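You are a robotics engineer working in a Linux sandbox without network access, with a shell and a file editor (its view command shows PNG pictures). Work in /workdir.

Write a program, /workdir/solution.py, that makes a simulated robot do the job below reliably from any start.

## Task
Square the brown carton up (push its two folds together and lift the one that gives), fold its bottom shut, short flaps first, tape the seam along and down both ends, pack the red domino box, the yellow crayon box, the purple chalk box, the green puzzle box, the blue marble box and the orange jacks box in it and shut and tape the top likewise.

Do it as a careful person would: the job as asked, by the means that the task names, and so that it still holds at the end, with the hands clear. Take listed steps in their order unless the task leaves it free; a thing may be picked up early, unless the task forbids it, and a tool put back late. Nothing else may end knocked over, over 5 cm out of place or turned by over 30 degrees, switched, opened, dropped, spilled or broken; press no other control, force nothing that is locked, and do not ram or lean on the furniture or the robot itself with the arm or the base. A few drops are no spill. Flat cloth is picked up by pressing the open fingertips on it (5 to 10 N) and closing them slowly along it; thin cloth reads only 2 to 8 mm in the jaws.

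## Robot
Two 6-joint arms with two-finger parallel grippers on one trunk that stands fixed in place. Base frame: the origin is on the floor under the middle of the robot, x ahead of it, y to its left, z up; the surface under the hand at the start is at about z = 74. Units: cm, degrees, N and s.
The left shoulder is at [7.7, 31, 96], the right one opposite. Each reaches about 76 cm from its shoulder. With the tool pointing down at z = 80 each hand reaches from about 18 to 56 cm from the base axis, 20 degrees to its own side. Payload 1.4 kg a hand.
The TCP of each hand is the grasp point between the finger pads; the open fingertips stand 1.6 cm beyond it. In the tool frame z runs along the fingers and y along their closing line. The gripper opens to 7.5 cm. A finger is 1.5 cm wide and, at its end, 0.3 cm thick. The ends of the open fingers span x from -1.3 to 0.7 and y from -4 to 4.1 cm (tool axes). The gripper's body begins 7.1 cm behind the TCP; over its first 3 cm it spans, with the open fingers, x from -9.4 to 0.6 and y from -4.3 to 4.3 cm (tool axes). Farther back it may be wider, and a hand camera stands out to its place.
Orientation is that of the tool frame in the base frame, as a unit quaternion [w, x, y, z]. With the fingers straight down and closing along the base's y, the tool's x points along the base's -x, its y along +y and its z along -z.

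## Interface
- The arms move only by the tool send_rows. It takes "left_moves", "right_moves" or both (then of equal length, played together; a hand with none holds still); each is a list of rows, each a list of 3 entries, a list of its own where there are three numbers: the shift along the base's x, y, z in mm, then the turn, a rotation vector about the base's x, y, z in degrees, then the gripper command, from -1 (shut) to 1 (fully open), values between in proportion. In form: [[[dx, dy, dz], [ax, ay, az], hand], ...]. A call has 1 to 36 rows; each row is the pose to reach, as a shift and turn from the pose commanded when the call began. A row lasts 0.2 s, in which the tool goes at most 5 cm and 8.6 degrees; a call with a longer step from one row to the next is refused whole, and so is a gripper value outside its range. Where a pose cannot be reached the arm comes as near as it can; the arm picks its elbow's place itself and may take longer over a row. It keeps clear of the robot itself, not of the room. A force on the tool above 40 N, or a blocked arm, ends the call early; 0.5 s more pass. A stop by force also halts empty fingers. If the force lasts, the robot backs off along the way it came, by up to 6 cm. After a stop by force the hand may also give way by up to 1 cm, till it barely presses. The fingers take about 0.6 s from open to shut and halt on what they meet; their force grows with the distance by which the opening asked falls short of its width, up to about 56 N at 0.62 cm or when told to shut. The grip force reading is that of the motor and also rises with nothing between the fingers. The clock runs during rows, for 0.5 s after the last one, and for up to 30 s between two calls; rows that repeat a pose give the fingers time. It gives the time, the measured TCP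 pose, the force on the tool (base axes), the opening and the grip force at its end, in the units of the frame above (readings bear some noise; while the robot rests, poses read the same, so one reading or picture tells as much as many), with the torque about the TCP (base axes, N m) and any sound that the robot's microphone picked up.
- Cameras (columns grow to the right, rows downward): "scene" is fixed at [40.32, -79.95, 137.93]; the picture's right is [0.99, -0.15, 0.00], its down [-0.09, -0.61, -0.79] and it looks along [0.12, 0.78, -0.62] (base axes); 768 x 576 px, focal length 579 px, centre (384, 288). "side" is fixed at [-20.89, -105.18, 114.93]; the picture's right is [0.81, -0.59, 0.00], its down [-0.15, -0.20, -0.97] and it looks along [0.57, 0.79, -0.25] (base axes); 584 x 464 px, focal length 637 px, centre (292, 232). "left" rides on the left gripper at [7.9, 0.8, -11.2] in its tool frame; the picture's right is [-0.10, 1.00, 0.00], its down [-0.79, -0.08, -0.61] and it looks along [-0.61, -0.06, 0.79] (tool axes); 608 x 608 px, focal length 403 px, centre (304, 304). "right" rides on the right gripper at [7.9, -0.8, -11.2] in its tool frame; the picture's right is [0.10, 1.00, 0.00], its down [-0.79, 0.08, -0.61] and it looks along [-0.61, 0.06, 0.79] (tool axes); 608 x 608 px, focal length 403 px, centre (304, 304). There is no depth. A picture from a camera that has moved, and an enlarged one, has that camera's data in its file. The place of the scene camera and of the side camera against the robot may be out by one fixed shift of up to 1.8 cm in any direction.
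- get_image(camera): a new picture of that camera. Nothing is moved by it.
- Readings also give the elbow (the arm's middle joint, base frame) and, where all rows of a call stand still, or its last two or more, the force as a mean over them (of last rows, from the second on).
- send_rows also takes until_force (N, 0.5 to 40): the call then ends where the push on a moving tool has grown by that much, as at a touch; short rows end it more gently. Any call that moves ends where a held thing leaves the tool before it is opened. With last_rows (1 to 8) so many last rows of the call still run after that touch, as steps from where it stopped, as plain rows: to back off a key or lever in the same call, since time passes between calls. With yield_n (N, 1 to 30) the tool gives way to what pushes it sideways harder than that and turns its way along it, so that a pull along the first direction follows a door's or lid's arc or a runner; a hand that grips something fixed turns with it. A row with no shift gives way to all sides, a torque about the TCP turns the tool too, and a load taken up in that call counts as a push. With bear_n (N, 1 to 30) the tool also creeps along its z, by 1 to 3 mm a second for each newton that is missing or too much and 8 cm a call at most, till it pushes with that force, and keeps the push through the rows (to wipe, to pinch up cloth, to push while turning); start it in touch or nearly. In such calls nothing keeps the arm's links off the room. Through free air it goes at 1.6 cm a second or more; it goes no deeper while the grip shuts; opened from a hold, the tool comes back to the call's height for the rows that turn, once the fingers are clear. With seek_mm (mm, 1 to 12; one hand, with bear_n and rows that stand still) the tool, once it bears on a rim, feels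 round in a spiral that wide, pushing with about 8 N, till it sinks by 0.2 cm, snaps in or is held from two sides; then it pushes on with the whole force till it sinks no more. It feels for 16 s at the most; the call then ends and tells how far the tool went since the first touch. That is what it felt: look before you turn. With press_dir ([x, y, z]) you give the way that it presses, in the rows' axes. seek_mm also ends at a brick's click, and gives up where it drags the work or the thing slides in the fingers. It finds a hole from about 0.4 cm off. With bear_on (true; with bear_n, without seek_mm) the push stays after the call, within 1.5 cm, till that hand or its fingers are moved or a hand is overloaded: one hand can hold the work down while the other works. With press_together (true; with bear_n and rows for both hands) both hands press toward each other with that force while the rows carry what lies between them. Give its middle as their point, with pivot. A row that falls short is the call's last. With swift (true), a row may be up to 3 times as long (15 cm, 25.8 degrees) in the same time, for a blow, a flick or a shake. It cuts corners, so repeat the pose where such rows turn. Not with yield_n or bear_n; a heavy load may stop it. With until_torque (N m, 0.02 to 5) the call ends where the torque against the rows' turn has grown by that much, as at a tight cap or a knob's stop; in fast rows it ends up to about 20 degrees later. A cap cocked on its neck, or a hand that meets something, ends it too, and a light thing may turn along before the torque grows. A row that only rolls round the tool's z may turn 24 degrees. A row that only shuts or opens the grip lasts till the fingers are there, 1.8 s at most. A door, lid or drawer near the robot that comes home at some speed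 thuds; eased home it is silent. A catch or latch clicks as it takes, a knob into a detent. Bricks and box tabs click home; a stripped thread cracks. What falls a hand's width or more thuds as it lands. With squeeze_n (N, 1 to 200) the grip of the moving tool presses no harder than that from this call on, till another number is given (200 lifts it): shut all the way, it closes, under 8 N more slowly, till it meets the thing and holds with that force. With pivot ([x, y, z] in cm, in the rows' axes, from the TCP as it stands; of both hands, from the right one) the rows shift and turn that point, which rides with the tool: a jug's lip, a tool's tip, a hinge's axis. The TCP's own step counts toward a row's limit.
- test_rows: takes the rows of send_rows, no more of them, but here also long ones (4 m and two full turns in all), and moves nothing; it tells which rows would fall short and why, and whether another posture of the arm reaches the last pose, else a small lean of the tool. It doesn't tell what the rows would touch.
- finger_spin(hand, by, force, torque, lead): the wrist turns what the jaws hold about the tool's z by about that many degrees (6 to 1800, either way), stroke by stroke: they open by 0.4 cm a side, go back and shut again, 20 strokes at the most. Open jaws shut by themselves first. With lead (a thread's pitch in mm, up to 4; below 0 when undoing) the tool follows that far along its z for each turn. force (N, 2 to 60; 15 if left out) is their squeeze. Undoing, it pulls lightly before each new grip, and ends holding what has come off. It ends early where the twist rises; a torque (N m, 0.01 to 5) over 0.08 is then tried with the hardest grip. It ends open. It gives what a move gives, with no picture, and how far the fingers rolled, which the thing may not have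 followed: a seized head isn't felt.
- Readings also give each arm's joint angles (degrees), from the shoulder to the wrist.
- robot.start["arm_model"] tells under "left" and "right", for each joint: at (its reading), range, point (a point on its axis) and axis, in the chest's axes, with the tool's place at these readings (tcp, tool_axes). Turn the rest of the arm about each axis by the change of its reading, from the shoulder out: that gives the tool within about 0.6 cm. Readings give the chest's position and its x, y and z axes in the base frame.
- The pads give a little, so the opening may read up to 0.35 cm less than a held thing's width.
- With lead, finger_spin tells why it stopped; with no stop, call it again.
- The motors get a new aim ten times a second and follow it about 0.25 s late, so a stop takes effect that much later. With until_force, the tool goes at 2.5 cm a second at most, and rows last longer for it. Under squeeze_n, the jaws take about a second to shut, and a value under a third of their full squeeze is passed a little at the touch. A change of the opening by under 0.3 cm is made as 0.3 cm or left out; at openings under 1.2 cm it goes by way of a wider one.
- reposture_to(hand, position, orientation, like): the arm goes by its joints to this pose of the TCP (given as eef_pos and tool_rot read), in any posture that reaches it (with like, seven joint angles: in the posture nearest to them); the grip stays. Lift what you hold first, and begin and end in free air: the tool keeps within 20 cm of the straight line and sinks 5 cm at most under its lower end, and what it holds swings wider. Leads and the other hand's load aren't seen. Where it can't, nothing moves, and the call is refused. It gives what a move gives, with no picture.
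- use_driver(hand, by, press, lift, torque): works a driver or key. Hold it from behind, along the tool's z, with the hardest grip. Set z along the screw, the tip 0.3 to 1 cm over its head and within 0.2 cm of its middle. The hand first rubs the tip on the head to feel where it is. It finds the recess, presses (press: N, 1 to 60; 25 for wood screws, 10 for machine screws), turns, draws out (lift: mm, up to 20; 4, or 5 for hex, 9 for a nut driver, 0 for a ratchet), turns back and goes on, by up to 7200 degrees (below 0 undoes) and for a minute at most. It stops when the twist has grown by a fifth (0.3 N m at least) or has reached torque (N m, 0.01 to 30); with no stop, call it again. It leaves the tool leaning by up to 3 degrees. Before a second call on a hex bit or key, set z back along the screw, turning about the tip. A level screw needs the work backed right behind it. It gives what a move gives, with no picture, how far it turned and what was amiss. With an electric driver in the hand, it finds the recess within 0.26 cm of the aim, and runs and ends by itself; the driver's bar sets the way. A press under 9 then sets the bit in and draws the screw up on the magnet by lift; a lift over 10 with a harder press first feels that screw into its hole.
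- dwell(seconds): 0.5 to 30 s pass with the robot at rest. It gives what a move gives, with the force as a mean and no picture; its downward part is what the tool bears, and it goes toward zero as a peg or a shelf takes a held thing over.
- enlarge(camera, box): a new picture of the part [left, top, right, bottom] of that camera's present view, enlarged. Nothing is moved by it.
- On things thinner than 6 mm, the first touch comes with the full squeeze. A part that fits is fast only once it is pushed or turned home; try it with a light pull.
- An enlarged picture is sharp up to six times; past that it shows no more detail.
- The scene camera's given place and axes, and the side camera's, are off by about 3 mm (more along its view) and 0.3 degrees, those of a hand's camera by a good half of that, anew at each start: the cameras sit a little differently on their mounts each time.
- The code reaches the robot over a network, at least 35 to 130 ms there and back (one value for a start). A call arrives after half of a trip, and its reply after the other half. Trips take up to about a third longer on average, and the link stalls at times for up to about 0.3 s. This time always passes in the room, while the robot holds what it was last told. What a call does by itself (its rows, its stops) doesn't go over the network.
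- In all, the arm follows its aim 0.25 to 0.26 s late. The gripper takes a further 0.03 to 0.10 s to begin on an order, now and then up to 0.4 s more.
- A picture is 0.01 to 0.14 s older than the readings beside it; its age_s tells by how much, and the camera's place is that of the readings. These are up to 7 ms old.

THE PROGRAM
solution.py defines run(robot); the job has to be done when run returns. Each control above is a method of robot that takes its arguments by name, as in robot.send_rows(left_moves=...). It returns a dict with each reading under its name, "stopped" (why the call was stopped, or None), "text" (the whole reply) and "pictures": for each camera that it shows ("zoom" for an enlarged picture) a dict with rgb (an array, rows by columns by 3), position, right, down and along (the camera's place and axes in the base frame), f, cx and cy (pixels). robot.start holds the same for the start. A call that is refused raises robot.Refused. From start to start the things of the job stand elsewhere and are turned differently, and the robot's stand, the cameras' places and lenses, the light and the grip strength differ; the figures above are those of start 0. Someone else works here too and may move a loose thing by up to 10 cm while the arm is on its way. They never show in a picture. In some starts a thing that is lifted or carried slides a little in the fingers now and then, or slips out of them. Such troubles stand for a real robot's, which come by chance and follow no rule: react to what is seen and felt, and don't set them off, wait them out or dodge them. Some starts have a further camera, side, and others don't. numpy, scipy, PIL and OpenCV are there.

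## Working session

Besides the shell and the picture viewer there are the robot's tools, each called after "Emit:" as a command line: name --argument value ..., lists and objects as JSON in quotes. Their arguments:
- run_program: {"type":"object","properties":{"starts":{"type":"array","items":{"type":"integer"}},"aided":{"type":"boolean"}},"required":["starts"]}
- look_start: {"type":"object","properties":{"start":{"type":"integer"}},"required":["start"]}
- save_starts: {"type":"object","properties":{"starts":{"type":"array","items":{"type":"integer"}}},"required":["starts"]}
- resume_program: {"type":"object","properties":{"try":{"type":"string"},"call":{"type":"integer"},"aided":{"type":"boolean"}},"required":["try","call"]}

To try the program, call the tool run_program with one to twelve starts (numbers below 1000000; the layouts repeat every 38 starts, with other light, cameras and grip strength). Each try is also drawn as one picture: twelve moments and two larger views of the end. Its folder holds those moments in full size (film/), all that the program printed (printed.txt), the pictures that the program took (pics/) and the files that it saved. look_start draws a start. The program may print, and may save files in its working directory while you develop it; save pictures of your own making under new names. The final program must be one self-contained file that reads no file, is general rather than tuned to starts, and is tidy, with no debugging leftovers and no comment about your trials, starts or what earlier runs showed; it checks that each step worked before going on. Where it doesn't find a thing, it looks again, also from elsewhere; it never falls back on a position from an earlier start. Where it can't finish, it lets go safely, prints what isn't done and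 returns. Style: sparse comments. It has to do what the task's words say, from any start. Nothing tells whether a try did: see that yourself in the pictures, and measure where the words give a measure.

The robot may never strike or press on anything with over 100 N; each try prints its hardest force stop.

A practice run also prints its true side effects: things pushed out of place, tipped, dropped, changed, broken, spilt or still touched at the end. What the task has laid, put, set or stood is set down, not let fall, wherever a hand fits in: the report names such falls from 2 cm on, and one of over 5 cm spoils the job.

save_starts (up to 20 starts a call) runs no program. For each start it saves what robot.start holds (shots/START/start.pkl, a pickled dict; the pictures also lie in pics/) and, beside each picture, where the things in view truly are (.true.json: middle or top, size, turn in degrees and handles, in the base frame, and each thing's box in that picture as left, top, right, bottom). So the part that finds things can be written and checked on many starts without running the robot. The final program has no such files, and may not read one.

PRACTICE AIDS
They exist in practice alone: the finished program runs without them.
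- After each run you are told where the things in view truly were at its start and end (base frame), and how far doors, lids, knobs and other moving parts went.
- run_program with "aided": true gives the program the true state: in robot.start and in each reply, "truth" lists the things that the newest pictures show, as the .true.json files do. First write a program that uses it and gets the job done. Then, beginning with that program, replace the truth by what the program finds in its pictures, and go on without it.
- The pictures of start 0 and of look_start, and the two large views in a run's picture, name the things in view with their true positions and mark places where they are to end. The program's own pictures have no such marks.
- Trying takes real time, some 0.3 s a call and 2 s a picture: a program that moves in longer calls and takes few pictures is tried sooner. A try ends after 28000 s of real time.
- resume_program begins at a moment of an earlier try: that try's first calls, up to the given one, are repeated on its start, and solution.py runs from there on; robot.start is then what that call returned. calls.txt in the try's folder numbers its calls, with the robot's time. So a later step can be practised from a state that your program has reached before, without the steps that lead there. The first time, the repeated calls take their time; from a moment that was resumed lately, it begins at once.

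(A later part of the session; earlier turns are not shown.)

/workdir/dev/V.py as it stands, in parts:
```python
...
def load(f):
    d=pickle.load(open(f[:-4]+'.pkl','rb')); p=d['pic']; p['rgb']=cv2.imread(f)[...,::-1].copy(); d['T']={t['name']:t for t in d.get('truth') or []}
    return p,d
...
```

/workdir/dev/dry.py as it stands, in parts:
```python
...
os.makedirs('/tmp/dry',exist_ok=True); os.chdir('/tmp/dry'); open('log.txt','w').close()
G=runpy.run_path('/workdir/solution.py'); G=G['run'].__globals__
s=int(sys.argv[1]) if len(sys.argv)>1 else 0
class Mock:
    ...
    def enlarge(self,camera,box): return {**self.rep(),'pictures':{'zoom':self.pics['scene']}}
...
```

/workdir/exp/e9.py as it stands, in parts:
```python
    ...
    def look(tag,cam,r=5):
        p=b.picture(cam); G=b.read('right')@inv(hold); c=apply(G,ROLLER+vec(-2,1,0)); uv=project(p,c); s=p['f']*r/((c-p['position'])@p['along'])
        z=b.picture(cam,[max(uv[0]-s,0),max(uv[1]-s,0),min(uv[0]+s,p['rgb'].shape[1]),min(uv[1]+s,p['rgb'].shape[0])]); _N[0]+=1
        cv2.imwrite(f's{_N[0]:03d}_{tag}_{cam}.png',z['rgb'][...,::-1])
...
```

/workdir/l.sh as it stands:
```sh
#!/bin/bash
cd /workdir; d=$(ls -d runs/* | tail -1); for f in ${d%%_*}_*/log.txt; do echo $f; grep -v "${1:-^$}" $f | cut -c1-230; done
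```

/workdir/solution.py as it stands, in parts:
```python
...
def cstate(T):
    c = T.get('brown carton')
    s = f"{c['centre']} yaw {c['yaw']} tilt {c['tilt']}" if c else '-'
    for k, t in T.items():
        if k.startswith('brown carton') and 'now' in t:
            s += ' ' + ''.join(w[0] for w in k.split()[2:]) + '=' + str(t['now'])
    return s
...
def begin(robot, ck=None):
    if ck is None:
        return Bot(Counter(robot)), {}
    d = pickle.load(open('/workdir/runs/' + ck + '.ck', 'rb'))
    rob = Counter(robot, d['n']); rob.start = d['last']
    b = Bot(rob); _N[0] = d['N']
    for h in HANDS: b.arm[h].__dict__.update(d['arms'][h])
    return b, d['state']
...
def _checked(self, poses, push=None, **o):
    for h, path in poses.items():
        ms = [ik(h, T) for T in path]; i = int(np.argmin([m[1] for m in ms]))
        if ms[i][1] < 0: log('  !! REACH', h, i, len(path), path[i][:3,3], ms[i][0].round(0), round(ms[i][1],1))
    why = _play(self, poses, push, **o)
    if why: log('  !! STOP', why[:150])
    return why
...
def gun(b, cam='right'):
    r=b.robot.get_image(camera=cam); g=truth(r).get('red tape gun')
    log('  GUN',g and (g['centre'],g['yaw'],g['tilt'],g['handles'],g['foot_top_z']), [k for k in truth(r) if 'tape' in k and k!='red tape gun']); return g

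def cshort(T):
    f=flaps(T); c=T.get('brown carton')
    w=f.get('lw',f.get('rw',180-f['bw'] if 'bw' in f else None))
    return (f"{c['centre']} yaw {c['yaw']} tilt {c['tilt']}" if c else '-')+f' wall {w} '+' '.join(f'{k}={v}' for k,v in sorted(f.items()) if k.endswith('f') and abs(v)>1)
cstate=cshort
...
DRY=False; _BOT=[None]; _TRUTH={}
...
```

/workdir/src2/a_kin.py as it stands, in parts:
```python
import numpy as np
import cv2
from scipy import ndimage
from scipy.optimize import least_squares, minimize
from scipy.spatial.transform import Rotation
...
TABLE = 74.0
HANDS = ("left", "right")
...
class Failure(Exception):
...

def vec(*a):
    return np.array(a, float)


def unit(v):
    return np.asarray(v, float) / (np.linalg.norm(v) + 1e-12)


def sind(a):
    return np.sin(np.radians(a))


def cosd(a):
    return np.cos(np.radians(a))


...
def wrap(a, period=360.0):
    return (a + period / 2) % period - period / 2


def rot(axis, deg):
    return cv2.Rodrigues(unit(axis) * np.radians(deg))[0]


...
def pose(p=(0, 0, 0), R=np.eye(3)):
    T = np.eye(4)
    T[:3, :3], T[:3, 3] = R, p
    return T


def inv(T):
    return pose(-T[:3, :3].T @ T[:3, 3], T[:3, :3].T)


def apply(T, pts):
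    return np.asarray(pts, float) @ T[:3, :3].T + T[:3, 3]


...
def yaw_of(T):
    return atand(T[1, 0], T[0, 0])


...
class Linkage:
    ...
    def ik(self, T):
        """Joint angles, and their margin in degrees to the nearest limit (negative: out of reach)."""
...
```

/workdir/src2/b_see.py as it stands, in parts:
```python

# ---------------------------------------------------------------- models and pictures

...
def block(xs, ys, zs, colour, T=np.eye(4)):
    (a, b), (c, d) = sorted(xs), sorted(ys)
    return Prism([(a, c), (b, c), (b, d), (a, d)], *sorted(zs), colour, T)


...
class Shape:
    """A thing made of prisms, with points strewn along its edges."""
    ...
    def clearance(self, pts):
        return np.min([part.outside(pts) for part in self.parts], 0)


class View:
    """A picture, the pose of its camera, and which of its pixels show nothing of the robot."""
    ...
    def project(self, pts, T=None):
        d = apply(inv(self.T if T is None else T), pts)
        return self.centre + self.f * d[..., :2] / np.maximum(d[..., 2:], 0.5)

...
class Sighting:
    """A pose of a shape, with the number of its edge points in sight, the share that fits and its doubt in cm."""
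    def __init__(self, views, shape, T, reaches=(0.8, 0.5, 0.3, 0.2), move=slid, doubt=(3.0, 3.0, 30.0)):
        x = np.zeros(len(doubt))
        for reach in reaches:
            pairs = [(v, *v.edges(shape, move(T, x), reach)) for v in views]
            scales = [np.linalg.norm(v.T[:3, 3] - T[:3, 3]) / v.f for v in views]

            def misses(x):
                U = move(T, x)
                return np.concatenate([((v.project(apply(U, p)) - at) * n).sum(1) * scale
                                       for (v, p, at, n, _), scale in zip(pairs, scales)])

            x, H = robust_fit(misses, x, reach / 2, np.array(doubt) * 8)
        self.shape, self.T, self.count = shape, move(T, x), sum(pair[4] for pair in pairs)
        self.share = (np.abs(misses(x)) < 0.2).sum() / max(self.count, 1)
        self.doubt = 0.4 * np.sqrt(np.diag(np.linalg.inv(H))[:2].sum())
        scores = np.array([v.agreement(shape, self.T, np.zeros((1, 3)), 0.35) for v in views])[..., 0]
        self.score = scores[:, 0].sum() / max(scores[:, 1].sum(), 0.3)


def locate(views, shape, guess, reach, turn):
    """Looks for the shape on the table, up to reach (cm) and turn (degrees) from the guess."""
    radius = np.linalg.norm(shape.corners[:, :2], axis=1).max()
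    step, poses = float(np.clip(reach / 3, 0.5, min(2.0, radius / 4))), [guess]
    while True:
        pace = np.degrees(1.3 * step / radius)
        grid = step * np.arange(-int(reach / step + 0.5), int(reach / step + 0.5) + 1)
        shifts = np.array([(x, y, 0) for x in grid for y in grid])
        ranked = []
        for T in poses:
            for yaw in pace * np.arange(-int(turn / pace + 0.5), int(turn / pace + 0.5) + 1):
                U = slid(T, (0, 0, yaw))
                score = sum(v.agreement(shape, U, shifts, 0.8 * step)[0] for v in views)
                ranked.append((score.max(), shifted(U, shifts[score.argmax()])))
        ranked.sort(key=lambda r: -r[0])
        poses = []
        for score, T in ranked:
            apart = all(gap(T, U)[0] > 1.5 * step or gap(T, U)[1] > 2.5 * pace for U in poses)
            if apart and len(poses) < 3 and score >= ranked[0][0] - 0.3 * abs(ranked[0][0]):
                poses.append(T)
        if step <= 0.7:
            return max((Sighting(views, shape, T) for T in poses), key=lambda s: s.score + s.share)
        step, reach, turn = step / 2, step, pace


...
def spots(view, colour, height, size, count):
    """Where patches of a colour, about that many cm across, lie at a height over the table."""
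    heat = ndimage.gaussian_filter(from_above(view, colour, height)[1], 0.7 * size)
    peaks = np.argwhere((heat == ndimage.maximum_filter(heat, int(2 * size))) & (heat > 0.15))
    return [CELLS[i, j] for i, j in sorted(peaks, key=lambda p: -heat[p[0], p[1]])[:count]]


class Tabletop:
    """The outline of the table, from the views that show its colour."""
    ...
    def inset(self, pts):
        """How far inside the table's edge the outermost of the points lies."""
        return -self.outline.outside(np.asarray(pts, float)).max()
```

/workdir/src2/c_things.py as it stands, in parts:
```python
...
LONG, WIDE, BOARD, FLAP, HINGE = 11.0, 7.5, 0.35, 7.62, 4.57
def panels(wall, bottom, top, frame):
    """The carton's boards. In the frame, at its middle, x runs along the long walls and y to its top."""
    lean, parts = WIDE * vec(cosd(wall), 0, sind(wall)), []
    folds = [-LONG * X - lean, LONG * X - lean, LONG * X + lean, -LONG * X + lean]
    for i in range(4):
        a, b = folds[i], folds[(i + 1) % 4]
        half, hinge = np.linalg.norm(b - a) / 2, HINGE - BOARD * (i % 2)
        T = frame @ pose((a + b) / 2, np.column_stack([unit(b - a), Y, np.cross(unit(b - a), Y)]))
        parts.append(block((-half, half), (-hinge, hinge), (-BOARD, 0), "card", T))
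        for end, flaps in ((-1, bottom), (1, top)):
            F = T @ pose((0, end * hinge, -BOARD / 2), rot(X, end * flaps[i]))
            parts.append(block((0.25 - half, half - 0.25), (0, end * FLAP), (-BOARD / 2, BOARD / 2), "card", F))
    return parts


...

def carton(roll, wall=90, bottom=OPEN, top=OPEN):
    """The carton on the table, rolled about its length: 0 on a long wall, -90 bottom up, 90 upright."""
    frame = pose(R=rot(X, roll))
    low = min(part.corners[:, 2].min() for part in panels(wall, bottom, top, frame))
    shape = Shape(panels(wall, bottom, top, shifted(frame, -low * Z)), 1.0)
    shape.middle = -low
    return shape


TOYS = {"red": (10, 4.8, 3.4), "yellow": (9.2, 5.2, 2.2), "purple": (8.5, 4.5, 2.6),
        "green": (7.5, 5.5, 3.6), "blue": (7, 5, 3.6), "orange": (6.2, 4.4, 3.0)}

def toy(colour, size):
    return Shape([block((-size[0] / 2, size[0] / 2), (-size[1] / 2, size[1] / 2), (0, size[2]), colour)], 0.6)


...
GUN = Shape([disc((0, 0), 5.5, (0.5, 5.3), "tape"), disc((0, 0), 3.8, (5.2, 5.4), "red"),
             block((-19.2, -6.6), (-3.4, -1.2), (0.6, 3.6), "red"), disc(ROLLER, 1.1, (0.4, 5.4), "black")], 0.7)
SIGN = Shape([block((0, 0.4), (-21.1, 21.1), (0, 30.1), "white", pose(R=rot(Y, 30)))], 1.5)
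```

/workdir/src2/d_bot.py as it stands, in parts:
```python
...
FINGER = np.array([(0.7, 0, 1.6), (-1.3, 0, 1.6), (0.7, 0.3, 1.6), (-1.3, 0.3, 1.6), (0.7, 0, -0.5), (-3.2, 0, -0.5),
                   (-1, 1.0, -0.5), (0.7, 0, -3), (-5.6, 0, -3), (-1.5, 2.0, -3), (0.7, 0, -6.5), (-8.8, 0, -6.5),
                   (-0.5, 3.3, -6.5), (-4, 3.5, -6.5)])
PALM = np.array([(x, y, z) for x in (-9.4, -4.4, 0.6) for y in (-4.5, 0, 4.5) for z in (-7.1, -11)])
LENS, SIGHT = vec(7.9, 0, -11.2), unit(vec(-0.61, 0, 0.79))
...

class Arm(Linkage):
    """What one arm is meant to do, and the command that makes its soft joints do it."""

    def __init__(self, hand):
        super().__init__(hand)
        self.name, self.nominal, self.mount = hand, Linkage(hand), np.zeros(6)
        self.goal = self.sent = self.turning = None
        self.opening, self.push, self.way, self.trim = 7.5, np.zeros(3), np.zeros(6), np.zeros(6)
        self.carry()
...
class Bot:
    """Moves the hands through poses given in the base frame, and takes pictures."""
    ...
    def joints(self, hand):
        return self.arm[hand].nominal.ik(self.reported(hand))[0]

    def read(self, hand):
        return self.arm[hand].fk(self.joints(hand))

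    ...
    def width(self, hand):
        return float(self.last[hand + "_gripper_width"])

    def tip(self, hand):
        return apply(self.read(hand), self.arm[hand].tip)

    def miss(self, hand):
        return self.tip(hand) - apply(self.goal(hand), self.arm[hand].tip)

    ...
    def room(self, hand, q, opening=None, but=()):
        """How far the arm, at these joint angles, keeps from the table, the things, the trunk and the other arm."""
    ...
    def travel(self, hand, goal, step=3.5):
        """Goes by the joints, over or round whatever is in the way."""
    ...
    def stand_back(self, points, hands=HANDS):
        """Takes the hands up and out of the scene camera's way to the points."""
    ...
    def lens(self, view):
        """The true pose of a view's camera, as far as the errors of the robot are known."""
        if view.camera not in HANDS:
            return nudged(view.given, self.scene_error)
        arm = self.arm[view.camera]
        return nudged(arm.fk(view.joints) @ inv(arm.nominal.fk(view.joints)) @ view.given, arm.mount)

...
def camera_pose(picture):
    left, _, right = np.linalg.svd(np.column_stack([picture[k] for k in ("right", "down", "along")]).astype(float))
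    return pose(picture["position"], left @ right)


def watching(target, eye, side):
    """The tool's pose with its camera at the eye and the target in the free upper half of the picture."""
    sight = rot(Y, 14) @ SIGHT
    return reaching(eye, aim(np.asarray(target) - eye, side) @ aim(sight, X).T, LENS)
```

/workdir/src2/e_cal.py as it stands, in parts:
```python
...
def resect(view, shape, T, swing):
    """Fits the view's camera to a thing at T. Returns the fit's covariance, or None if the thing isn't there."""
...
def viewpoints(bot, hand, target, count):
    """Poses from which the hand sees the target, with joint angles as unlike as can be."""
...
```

```bash
cd /workdir; python3 - <<'EOF'
p='src2/c_things.py'; s=open(p).read()
s=s.replace('''        for end, flaps in ((-1, bottom), (1, top)):
            F = T @ pose((0, end * hinge, -BOARD / 2), rot(X, end * flaps[i]))
            parts.append(block((0.25 - half, half - 0.25), (0, end * FLAP), (-BOARD / 2, BOARD / 2), "card", F))
''','''        for end, angle in ((-1, bottom[i]), (1, top[i])):
            if angle is not None:
                F = T @ pose((0, end * hinge, -BOARD / 2), rot(X, end * angle))
                parts.append(block((0.25 - half, half - 0.25), (0, end * FLAP), (-BOARD / 2, BOARD / 2), "card", F))
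''').replace("def carton(roll","@lru_cache(maxsize=None)\ndef carton(roll").replace("    shape.middle = -low\n","    shape.middle, shape.roll, shape.wall = -low, roll, wall\n")
s=s.replace("def toy(colour, size):\n    return Shape([block((-size[0] / 2, size[0] / 2), (-size[1] / 2, size[1] / 2), (0, size[2]), colour)], 0.6)",
"@lru_cache(maxsize=None)\ndef toy(colour, size):\n    shape = Shape([block((-size[0] / 2, size[0] / 2), (-size[1] / 2, size[1] / 2), (0, size[2]), colour)], 0.6)\n    shape.size = size\n    return shape")
open(p,'w').write(s)
p='src2/a_kin.py'; s=open(p).read()
s=s.replace("import numpy as np\nimport cv2\n","from functools import lru_cache\nfrom itertools import product\n\nimport cv2\nimport numpy as np\n").replace("least_squares, minimize","least_squares")
s=s.replace('''def vec(*a):''','''def expect(condition, complaint):
    if not condition:
        raise Failure(complaint)


def vec(*a):''')
open(p,'w').write(s)
p='src2/b_see.py'; s=open(p).read()
s=s.replace('''        self.score = scores[:, 0].sum() / max(scores[:, 1].sum(), 0.3)
''','''        self.score = scores[:, 0].sum() / max(scores[:, 1].sum(), 0.3)
        self.merit = self.score + self.share
        self.sure = self.count >= 40 and self.share > 0.55 and self.score > 0.25 and self.doubt < 0.3
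''').replace("key=lambda s: s.score + s.share","key=lambda s: s.merit")
open(p,'w').write(s)
p='src2/d_bot.py'; s=open(p).read()
s=s.replace('''TRUNK =''','''FINGER_EDGES = [(0, 4), (4, 7), (7, 10), (1, 5), (5, 8), (8, 11), (2, 6), (3, 6), (6, 9), (9, 12), (9, 13), (13, 11)]
TRUNK =''')
s=s.replace('''class Arm(Linkage):''','''def outline(opening):
    """Points strewn over the hand, in the tool's frame."""
    finger = np.vstack([np.linspace(FINGER[i], FINGER[j], 4) for i, j in FINGER_EDGES]) + (0, opening / 2, 0)
    camera = LENS + 1.6 * np.vstack([np.eye(3), -np.eye(3)])
    neck = [(-4.4 + 3.8 * cosd(a), 3.8 * sind(a), z) for a in range(0, 360, 45) for z in (-14, -18)]
    return np.vstack([finger, finger * (1, -1, 1), PALM, camera, np.linspace(LENS, (1, 0, -12), 4), neck])


class Arm(Linkage):''')
open(p,'w').write(s)
EOF
cat > src2/f_look.py <<'EOF'


# ---------------------------------------------------------------- finding things

# the colour that gives a thing away, its height and the size of its patch
MARKS = {"carton": ("card", 0.5, 20), "gun": ("tape", 4, 8), **{c: (c, 0.7 * s[2], 4) for c, s in TOYS.items()}}
BENCH = np.array([(x, y, TABLE + 2) for x in (32, 44, 56) for y in range(-50, 40, 12)], float)


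class Moved(Failure):
    pass


class Lookout:
    """Knows where the things are."""

    def __init__(self, robot):
        self.bot = Bot(robot)
        self.things, self.table, self.table_views = self.bot.obstacles, None, []

    def where(self, name):
        return self.things[name][1]

    def corners(self, name):
        shape, T = self.things[name]
        return apply(T, shape.corners)

    def glance(self, hand, target, away=34.0):
        """A view of the target from the hand's camera, or None if the arm cannot get one."""
        bot, arm, choices = self.bot, self.bot.arm[hand], []
        home = unit((arm.base - target) * (1, 1, 0))
        for rise, bearing, far in product((75, 60, 45, 33), (0, -35, 35), (1, 1.3)):
            side = rot(Z, bearing) @ home
            T = watching(target, target + far * away * (side * cosd(rise) + Z * sind(rise)), side)
            q, margin = arm.ik(T)
            if margin > 5 and bot.room(hand, q) > 4:
                choices.append((abs(rise - 65) + abs(bearing) / 3 + 50 * far, T))
        if not choices:
            return None
        bot.travel(hand, min(choices, key=lambda c: c[0])[1])
        return bot.view(hand)

    def scan(self, view, name, shapes):
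        """The best sighting of the thing among the patches of its colour, or None."""
        colour, height, size = MARKS[name]
        others = [(s, T) for n, (s, T) in self.things.items() if n in ("gun", "sign") and n != name]
        found = []
        for p in spots(view, colour, height, size, 4):
            taken = any(s.clearance(apply(inv(T), p + 2 * Z)) < 1 for s, T in others)
            if not taken and (name not in TOYS or self.table is None or self.table.inset([p]) > -4):
                found += [locate([view], shape, pose(p), 2 + size / 3, 90 if name in TOYS else 180) for shape in shapes]
        return max((s for s in found if s.sure), key=lambda s: s.merit, default=None)

    def sweep(self, hands, near):
        """Views of the table: the scene camera's, then the hands', nearest first."""
        self.bot.stand_back(BENCH if near is None else near + 6 * np.vstack([np.eye(3), -np.eye(3)[:2]]))
        yield self.bot.view("scene", vec(46, 8, TABLE) if near is None else near, 32)
        yield self.bot.view("scene")
        targets = [(h, vec(x, y * self.bot.arm[h].side, TABLE)) for h in hands for y in (15, 55, 35, -5) for x in (42, 62)]
        if near is not None:
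            targets = [(hands[0], near)] + sorted(targets, key=lambda t: np.linalg.norm(t[1] - near))
        for hand, target in targets:
            self.bot.stand_back(target[None], [h for h in HANDS if h != hand])
            view = self.glance(hand, target)
            if view:
                yield view

    def search(self, name, shapes, hands=HANDS):
        near = self.where(name)[:3, 3] if name in self.things else None
        for view in self.sweep(hands, near):
            seen = self.scan(view, name, shapes)
            if seen:
                self.things[name] = seen.shape, seen.T
                return view
        raise Failure(f"the {name} is not to be found")

    def see_carton(self, shapes=None, guess=None, reach=1.5, turn=5.0, free=()):
        """Finds the carton near the guess, in the likeliest of these shapes. The free hands may go and look."""
        bot = self.bot
        shapes, guess = shapes or [self.things["carton"][0]], self.where("carton") if guess is None else guess
        middle = guess[:3, 3] + shapes[0].middle * Z
        bot.stand_back(apply(guess, shapes[0].corners[::3]), free)
        views = [bot.view("scene", middle, 21 + reach)]

        def best(reach, turn):
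            return max((locate(views, shape, guess, reach, turn) for shape in shapes), key=lambda s: s.merit)

        seen = best(reach, turn)
        if not seen.sure:
            views += [self.glance(h, middle, 40) if h in free else bot.view(h) for h in HANDS]
            views = [v for v in views if v]
            seen = best(reach, turn)
        if not seen.sure:
            views[0] = bot.view("scene", middle, 36)
            seen = best(14, 45)
        expect(seen.sure, "the carton is not to be seen as it should be")
        self.things["carton"] = seen.shape, seen.T
        return views

    def calibrate(self):
        """Takes the flat carton as a target, to learn where the hands and the cameras truly are."""
        bot = self.bot
        for _ in range(3):
            self.search("carton", [FLAT])
            bot.stand_back(self.corners("carton")[::3])
            T = self.where("carton")
            views = [bot.view("scene", T[:3, 3], 26)]
            sign = locate([bot.view("scene")], SIGN, pose(T[:3, 3] + 24 * X), 26, 45)
            if sign.sure:
                self.things["sign"] = SIGN, sign.T
            for hand in HANDS:
                for U in viewpoints(bot, hand, T[:3, 3], 8):
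                    bot.travel(hand, U)
                    views.append(bot.view(hand))
                bot.stand_back(self.corners("carton")[::3], [hand])
            views.append(bot.view("scene", T[:3, 3], 26))
            fits = [(v, resect(v, FLAT, T, 2 if v.camera == "scene" else 6)) for v in views]
            fits = [(v, cov) for v, cov in fits if cov is not None]
            T, misfit = adjust(bot, fits, T)
            good = [v.camera for (v, _), m in zip(fits, misfit) if m < 6]
            if good.count("scene") == 2 and min(good.count(h) for h in HANDS) >= 5:
                break
        else:
            raise Failure("the cameras and the arms do not agree")
        for h, arm in bot.arm.items():
            arm.goal, arm.turning = bot.read(h), bot.joints(h)
        for view in views:
            view.T = bot.lens(view)
        self.things["carton"], self.table_views = (FLAT, T), views[::2]

    def survey(self):
        bot = self.bot
        bot.stand_back(BENCH)
        whole, close = bot.view("scene"), bot.view("scene", vec(48, 14, TABLE), 30)
        if "sign" in self.things:
            self.things["sign"] = SIGN, locate([whole], SIGN, self.where("sign"), 4, 4).T
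        looks = [self.glance("right", vec(x, y, TABLE), 40) for x, y in ((58, -58), (38, -62))]
        looks = [v for v in looks if v]
        self.table, self.table_views = Tabletop(self.table_views + [whole] + looks), []
        for name, views in [("gun", looks + [whole])] + [(colour, [close, whole]) for colour in TOYS]:
            shape = GUN if name == "gun" else toy(name, TOYS[name])
            seen = next(filter(None, (self.scan(v, name, [shape]) for v in views)), None)
            if seen:
                self.things[name] = shape, seen.T
            else:
                self.search(name, [shape], HANDS[::-1] if name == "gun" else HANDS)
        self.gun_home = self.where("gun")
EOF
cat > exp/dev2.py <<'EOF'

# ---- development helpers
import json, pickle, time, os, traceback
np.set_printoptions(precision=2, suppress=True, linewidth=200)
_LOG = open('log.txt', 'a'); DRY = False; _J = [None]; _N = [0]; _T = {}; _T0 = time.time()
def log(*a):
    print(*a, file=_LOG, flush=True)
def origin(skip=()):
    fs = [f for f in traceback.extract_stack() if f.filename.endswith('solution.py') and not f.name.startswith(('_', '<', 'origin')) and f.name not in skip]
    return '>'.join(f'{f.name}:{f.lineno}' for f in fs[-2:])
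class Counter:
    def __init__(self, robot, n=0):
        self._r, self.n, self.start, self.Refused = robot, n, robot.start, robot.Refused
    def __getattr__(self, name):
        f = getattr(self._r, name)
        def g(**k):
            self.n += 1; r = f(**k)
            if r.get('truth') and r.get('pictures'): _T.update({t['name']: dict(t, n=self.n) for t in r['truth']})
            return r
        return g
class _P(pickle.Pickler):
    def persistent_id(self, o):
        if isinstance(o, type) and globals().get(o.__name__) is o and o.__module__ == Bot.__module__: return o.__name__
        if isinstance(o, Counter): return 'robot'
class _U(pickle.Unpickler):
    def persistent_load(self, k): return self.robot if k == 'robot' else globals()[k]
def checkpoint(j, name):
    if DRY: log('#', name); return
    with open(name + '.ck', 'wb') as f: _P(f).dump((j.bot.robot.n, _N[0], j))
    log(f'CHECKPOINT {name} call {j.bot.robot.n} t {j.bot.last["clock"]} real {time.time()-_T0:.0f}')
def begin(robot, ck=None):
    rob = Counter(robot)
    if ck is None: _J[0] = Job(rob)
    else:
        u = _U(open('/workdir/runs/' + ck + '.ck', 'rb')); u.robot = rob; rob.n, _N[0], _J[0] = u.load()
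    return _J[0]
def fresh(): return {k: t for k, t in _T.items() if t['n'] >= _J[0].bot.robot.n - 3}
def flaps(T): return {''.join(w[0] for w in k.split()[2:]): t['now'] for k, t in T.items() if k.startswith('brown carton') and 'now' in t}
def cshort(T=None):
    T = fresh() if T is None else T; f = flaps(T); c = T.get('brown carton'); w = f.get('lw', f.get('rw', 180 - f['bw'] if 'bw' in f else None))
    return (f"{c['centre']} yaw {c['yaw']} tilt {c['tilt']}" if c else '-') + f' wall {w} ' + ' '.join(f'{k}={v:.0f}' for k, v in sorted(f.items()) if k.endswith('f') and abs(v) > 2)
def keep(v, tag):
    _N[0] += 1; name = f's{_N[0]:03d}_{tag}_{v.camera}'; cv2.imwrite(name + '.png', v.raw[..., ::-1]); j = _J[0]
    with open(name + '.pk', 'wb') as f: _P(f).dump(dict(T=v.T, f=v.f, c=v.centre, free=np.packbits(v.free > .5), gains=j.bot.gains.get(v.camera), things={k: t for k, t in j.things.items()}, truth=fresh(), camera=v.camera))
_view = Bot.view
def _viewed(self, camera, around=None, radius=0.0, picture=None):
    picture = picture or self.picture(camera, around, radius); v = _view(self, camera, picture=picture); v.raw = picture['rgb']
    if not DRY: keep(v, origin(('view', 'glance', 'sweep', 'snap')).split('>')[-1].split(':')[0])
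    return v
Bot.view = _viewed
def snap(tag='', cam='side', around=None, r=24):
    j = _J[0]; b = j.bot
    if DRY: return
    if cam not in b.robot.start['pictures'] and cam == 'side' and not hasattr(b, 'side'): cam = 'scene'
    around = j.where('carton')[:3, 3] + 11 * Z if around is None else np.asarray(around, float)
    if cam == 'side':
        if not hasattr(b, 'side'): b.side = b.robot.start['pictures']['side']
        old, b.scene = b.scene, b.side; whole = View(b.side, camera_pose(b.side)); b.scene = old
        H, W = whole.free.shape; s = whole.f * r / np.linalg.norm(around - whole.T[:3, 3]); uv = whole.project(around)
        p = b.robot.enlarge(camera='side', box=[int(c) for c in (max(0, uv[0] - s * 4 / 3), max(0, uv[1] - s), min(W, uv[0] + s * 4 / 3), min(H, uv[1] + s))])['pictures']['zoom']
    else: p = b.picture(cam, around, r)
    _N[0] += 1; cv2.imwrite(f's{_N[0]:03d}_{tag}_snap.png', p['rgb'][..., ::-1]); log('  TRUE', tag, cshort())
def brief(tag, hands=HANDS):
    b = _J[0].bot; log(f"  {tag} " + ' | '.join(f"{h[0]} {b.tip(h).round(1)} e{b.miss(h).round(1)} w{b.width(h)}" for h in hands))
def show(T): return f'({T[0,3]:.1f},{T[1,3]:.1f},{yaw_of(T):.0f})'
_send = Bot.send
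def _sent(self, rows, opening=None, **o):
    why = _send(self, rows, opening, **o)
    if why: log('  !! STOP', origin(('play', 'move', 'press', 'settle', 'travel')), why[:130])
    return why
Bot.send = _sent
_play = Bot.play
def _played(self, poses, push=None, **o):
    for h, path in poses.items():
        ms = [self.arm[h].ik(T) for T in path]; i = int(np.argmin([m[1] for m in ms]))
        if ms[i][1] < -1: log('  !! REACH', origin(('play', 'move', 'press', 'settle')), h, path[i][:3, 3], ms[i][0].round(0), round(ms[i][1], 1))
    return _play(self, poses, push, **o)
Bot.play = _played
_see = Lookout.see_carton
def _seen(self, shapes=None, guess=None, *a, **k):
    g = self.where('carton') if guess is None else guess; views = _see(self, shapes, guess, *a, **k); sh, T = self.things['carton']
    if not DRY:
        s = Sighting(views, sh, T, (.2,)); log(f'  see {origin(("see_carton",))} {show(g)}->{show(T)} r{sh.roll} w{sh.wall} n{s.count} sh{s.share:.2f} sc{s.score:.2f} v{len(views)} |', cshort())
    return views
Lookout.see_carton = _seen
_adjust = adjust
def adjust(bot, fits, T):
    U, m = _adjust(bot, fits, T); log('  cal', ''.join(v.camera[0] for v, _ in fits), m.round(0).astype(int), show(U), bot.arm['left'].offset.round(1), bot.arm['right'].offset.round(1)); return U, m
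def true_of(name):
    return next((t for k, t in _T.items() if k.startswith(name if name != 'gun' else 'red tape gun') and (name == 'gun' or k.endswith('box'))), None)
def report(j):
    out = []
    for k, (s, T) in j.things.items():
        t = true_of(k) if k in TOYS or k == 'gun' else None
        if t and k == 'gun': T = T @ pose((-4.1, -.3, 0))
        out.append(f'{k}{show(T)}' + (f'e{(T[:2,3]-t["centre"][:2]).round(1)}{wrap(yaw_of(T)-t["yaw"],180):.0f}' if t else ''))
    log('  ', ' '.join(out))
_Failure_init = Failure.__init__
def _failing(self, *a):
    _Failure_init(self, *a); log('  !! FAIL', origin(('expect', 'play', 'move', 'press', 'settle')), str(a[0])[:100] if a else '')
Failure.__init__ = _failing
def run(robot):
    try: main(robot)
    except Exception as e:
        log('ABORT', repr(e)[:200], [(f.name, f.lineno) for f in traceback.extract_tb(e.__traceback__)][1:])
        if not DRY and 'carton' in _J[0].things: snap('abort', r=30)
EOF
cat > mk.sh <<'EOF'
#!/bin/bash
# usage: mk.sh exp/file.py  -> solution.py = src2/*.py + dev2 + file
cd /workdir; cat src2/*.py exp/dev2.py "$@" > solution.py; python3 -m py_compile solution.py && echo built
EOF
cat > exp/f1.py <<'EOF'
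Job=Lookout
def main(robot):
    j=begin(robot); j.calibrate(); checkpoint(j,'cal'); j.survey(); report(j); checkpoint(j,'survey')
    log('edge',[next((x for x in range(10,60) if j.table.inset([(x,y,74)])>0),None) for y in (20,0,-20,-40,-60,-70,-80)])
    b=j.bot; G=j.where('gun')
    for t,a in (((-8,-2,2),26),((6,-3,2),24)): j.glance('right',apply(G,t),a)
    for eye in ((-6,22,22),(-14,-18,24),(-28,0,16)):
        T=watching(apply(G,(-3,-2,2)),apply(G,eye),G[:3,:3]@vec(*eye[:2],0)); q,m=b.arm['right'].ik(T)
        if m>3 and b.room('right',q)>2: b.travel('right',T); b.view('right')
    report(j)
EOF
./mk.sh exp/f1.py
```

```text
built
```

Emit:
run_program --starts '[8,4]' --aided true

```text
start 8: the program ran to its end; ended at 4 s after 2 calls; force stops 0; side effects: none; picture: runs/047_start8/film.png
truly, at the start (base frame, cm): brown carton middle [43.2, -19.4, 74.2], turned -92.0 degrees; red domino box middle [41.5, 15.8, 75.7], turned -13.0 degrees; brown carton inside top [39.2, -19.3, 81.8], turned -92.0 degrees; yellow crayon box middle [42.1, 4.5, 75.1], turned 111.0 degrees; purple chalk box middle [69.0, 16.5, 75.3], turned -173.0 degrees; green puzzle box middle [57.2, 28.9, 75.8], turned 40.0 degrees; blue marble box middle [37.2, 27.4, 75.8], turned -57.0 degrees; orange jacks box middle [59.5, 2.6, 75.5], turned -144.0 degrees; brown carton left bottom flap middle [35.3, -15.7, 74.8], turned to 0.0 degrees (shut 90.0, open 0.0); brown carton front bottom flap middle [34.8, -19.1, 74.2], turned to 0.0 degrees (shut 90.0, open 0.0); brown carton left wall middle [43.3, -15.9, 74.8], turned to 2.0 degrees (shut 90.0, open 0.0); brown carton back bottom flap middle [34.3, -34.1, 75.1], turned to 0.0 degrees (shut 90.0,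 open 0.0); brown carton back wall middle [42.7, -34.4, 75.1], turned to 178.0 degrees (shut 90.0, open 0.0); brown carton left top flap middle [51.3, -16.2, 74.8], turned to 0.0 degrees (shut 90.0, open 0.0); brown carton front top flap middle [51.6, -19.7, 74.2], turned to 0.0 degrees (shut 90.0, open 0.0); brown carton right bottom flap middle [34.6, -37.7, 74.4], turned to -0.0 degrees (shut 90.0, open 0.0)
truly, at the end (base frame, cm): red domino box middle [41.5, 15.8, 75.7], turned -13.0 degrees; brown carton inside top [39.2, -19.3, 81.8], turned -92.0 degrees; yellow crayon box middle [42.1, 4.5, 75.1], turned 111.0 degrees; purple chalk box middle [69.0, 16.5, 75.3], turned -173.0 degrees; green puzzle box middle [57.2, 28.9, 75.8], turned 40.0 degrees; blue marble box middle [37.2, 27.4, 75.8], turned -57.0 degrees; orange jacks box middle [59.5, 2.6, 75.5], turned -144.0 degrees; brown carton right bottom flap middle [34.6, -37.7, 74.4], turned to -0.0 degrees (shut 90.0, open 0.0); brown carton back bottom flap middle [34.3, -34.1, 75.1], turned to 0.0 degrees (shut 90.0, open 0.0); pink gift tray middle [50.0, 62.8, 76.5], turned -90.0 degrees; brown carton right wall middle [42.6, -37.9, 74.4], turned to 2.0 degrees (shut 90.0, open 0.0); brown carton back wall middle [42.7, -34.4, 75.1], turned to 178.0 degrees (shut 90.0, open 0.0); red tape gun middle [53.3, -58.1, 76.9], turned -13.0 degrees; brown carton right top flap middle [50.6, -38.2, 74.4], turned to -0.0 degrees (shut 90.0, open 0.0)
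truly, parts that move: brown carton left bottom flap turns from 90 (shut) to 0 (open) degrees: 0 at the start, 0 to 0 on the way, 0 at the end; brown carton front bottom flap turns from 90 (shut) to 0 (open) degrees: 0 at the start, 0 to 0 on the way, 0 at the end; brown carton left wall turns from 90 (shut) to 0 (open) degrees: 2 at the start, 2 to 2 on the way, 2 at the end; brown carton back bottom flap turns from 90 (shut) to 0 (open) degrees: 0 at the start, 0 to 0 on the way, 0 at the end; brown carton back wall turns from 90 (shut) to 0 (open) degrees: 178 at the start, 178 to 178 on the way, 178 at the end; brown carton left top flap turns from 90 (shut) to 0 (open) degrees: 0 at the start, 0 to 0 on the way, 0 at the end; brown carton front top flap turns from 90 (shut) to 0 (open) degrees: 0 at the start, 0 to 0 on the way, 0 at the end; brown carton right bottom flap turns from 90 (shut) to 0 (open) degrees: -0 at the start, -0 to -0 on the way, -0 at the end

start 4: the program ran to its end; ended at 5 s after 3 calls; force stops 0; side effects: none; picture: runs/047_start4/film.png
truly, at the start (base frame, cm): brown carton middle [45.7, -23.6, 74.2], turned -68.0 degrees; red domino box middle [50.9, -1.4, 75.7], turned 10.0 degrees; brown carton inside top [42.0, -25.0, 81.8], turned -68.0 degrees; yellow crayon box middle [57.6, 18.8, 75.1], turned -171.0 degrees; purple chalk box middle [33.6, -0.4, 75.3], turned 127.0 degrees; green puzzle box middle [45.2, 10.8, 75.8], turned 75.0 degrees; blue marble box middle [34.8, 20.5, 75.8], turned 56.0 degrees; orange jacks box middle [66.2, 1.5, 75.5], turned 79.0 degrees; brown carton left bottom flap middle [37.0, -23.3, 74.8], turned to 0.0 degrees (shut 90.0, open 0.0); brown carton front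 bottom flap middle [37.9, -26.7, 74.2], turned to 0.0 degrees (shut 90.0, open 0.0); brown carton left wall middle [44.4, -20.3, 74.8], turned to 2.0 degrees (shut 90.0, open 0.0); pink gift tray middle [45.0, 57.8, 76.5], turned -90.0 degrees; brown carton back bottom flap middle [43.5, -40.6, 75.1], turned to 0.0 degrees (shut 90.0, open 0.0); brown carton back wall middle [51.3, -37.5, 75.1], turned to 178.0 degrees (shut 90.0, open 0.0); brown carton left top flap middle [51.8, -17.3, 74.8], turned to 0.0 degrees (shut 90.0, open 0.0); brown carton front top flap middle [53.5, -20.5, 74.2], turned to 0.0 degrees (shut 90.0, open 0.0)
truly, at the end (base frame, cm): brown carton middle [45.7, -23.6, 74.2], turned -68.0 degrees; red domino box middle [50.9, -1.4, 75.7], turned 10.0 degrees; brown carton inside top [42.0, -25.0, 81.8], turned -68.0 degrees; yellow crayon box middle [57.6, 18.8, 75.1], turned -171.0 degrees; purple chalk box middle [33.6, -0.4, 75.3], turned 127.0 degrees; green puzzle box middle [45.2, 10.8, 75.8], turned 75.0 degrees; blue marble box middle [34.8, 20.5, 75.8], turned 56.0 degrees; orange jacks box middle [66.2, 1.5, 75.5], turned 79.0 degrees; brown carton back bottom flap middle [43.5, -40.6, 75.1], turned to 0.0 degrees (shut 90.0, open 0.0); brown carton front bottom flap middle [37.9, -26.7, 74.2], turned to 0.0 degrees (shut 90.0, open 0.0); brown carton left bottom flap middle [37.0, -23.3, 74.8], turned to 0.0 degrees (shut 90.0, open 0.0); brown carton right bottom flap middle [45.1, -43.7, 74.4], turned to -0.0 degrees (shut 90.0, open 0.0); brown carton back wall middle [51.3, -37.5, 75.1], turned to 178.0 degrees (shut 90.0, open 0.0); brown carton left wall middle [44.4, -20.3, 74.8], turned to 2.0 degrees (shut 90.0,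 open 0.0); brown carton back top flap middle [59.0, -34.4, 75.1], turned to 0.0 degrees (shut 90.0, open 0.0); brown carton front top flap middle [53.5, -20.5, 74.2], turned to 0.0 degrees (shut 90.0, open 0.0)
truly, parts that move: brown carton left bottom flap turns from 90 (shut) to 0 (open) degrees: 0 at the start, 0 to 0 on the way, 0 at the end; brown carton front bottom flap turns from 90 (shut) to 0 (open) degrees: 0 at the start, 0 to 0 on the way, 0 at the end; brown carton left wall turns from 90 (shut) to 0 (open) degrees: 2 at the start, 2 to 2 on the way, 2 at the end; brown carton back bottom flap turns from 90 (shut) to 0 (open) degrees: 0 at the start, 0 to 0 on the way, 0 at the end; brown carton back wall turns from 90 (shut) to 0 (open) degrees: 178 at the start, 178 to 178 on the way, 178 at the end; brown carton left top flap turns from 90 (shut) to 0 (open) degrees: 0 at the start, 0 to 0 on the way, 0 at the end; brown carton front top flap turns from 90 (shut) to 0 (open) degrees: 0 at the start, 0 to 0 on the way, 0 at the end; brown carton right bottom flap turns from 90 (shut) to 0 (open) degrees: -0 at the start, -0 to -0 on the way, -0 at the end
```

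```bash
cd /workdir; ./l.sh
```

```text
runs/047_start4/log.txt
ABORT KeyError('left_tool_rot') [('main', 1171), ('calibrate', 1019), ('search', 985), ('sweep', 972), ('_viewed', 1109), ('view', 822), ('joints', 615), ('reported', 611)]
runs/047_start8/log.txt
ABORT KeyError('left_tool_rot') [('main', 1171), ('calibrate', 1019), ('search', 985), ('sweep', 972), ('_viewed', 1109), ('view', 822), ('joints', 615), ('reported', 611)]
```

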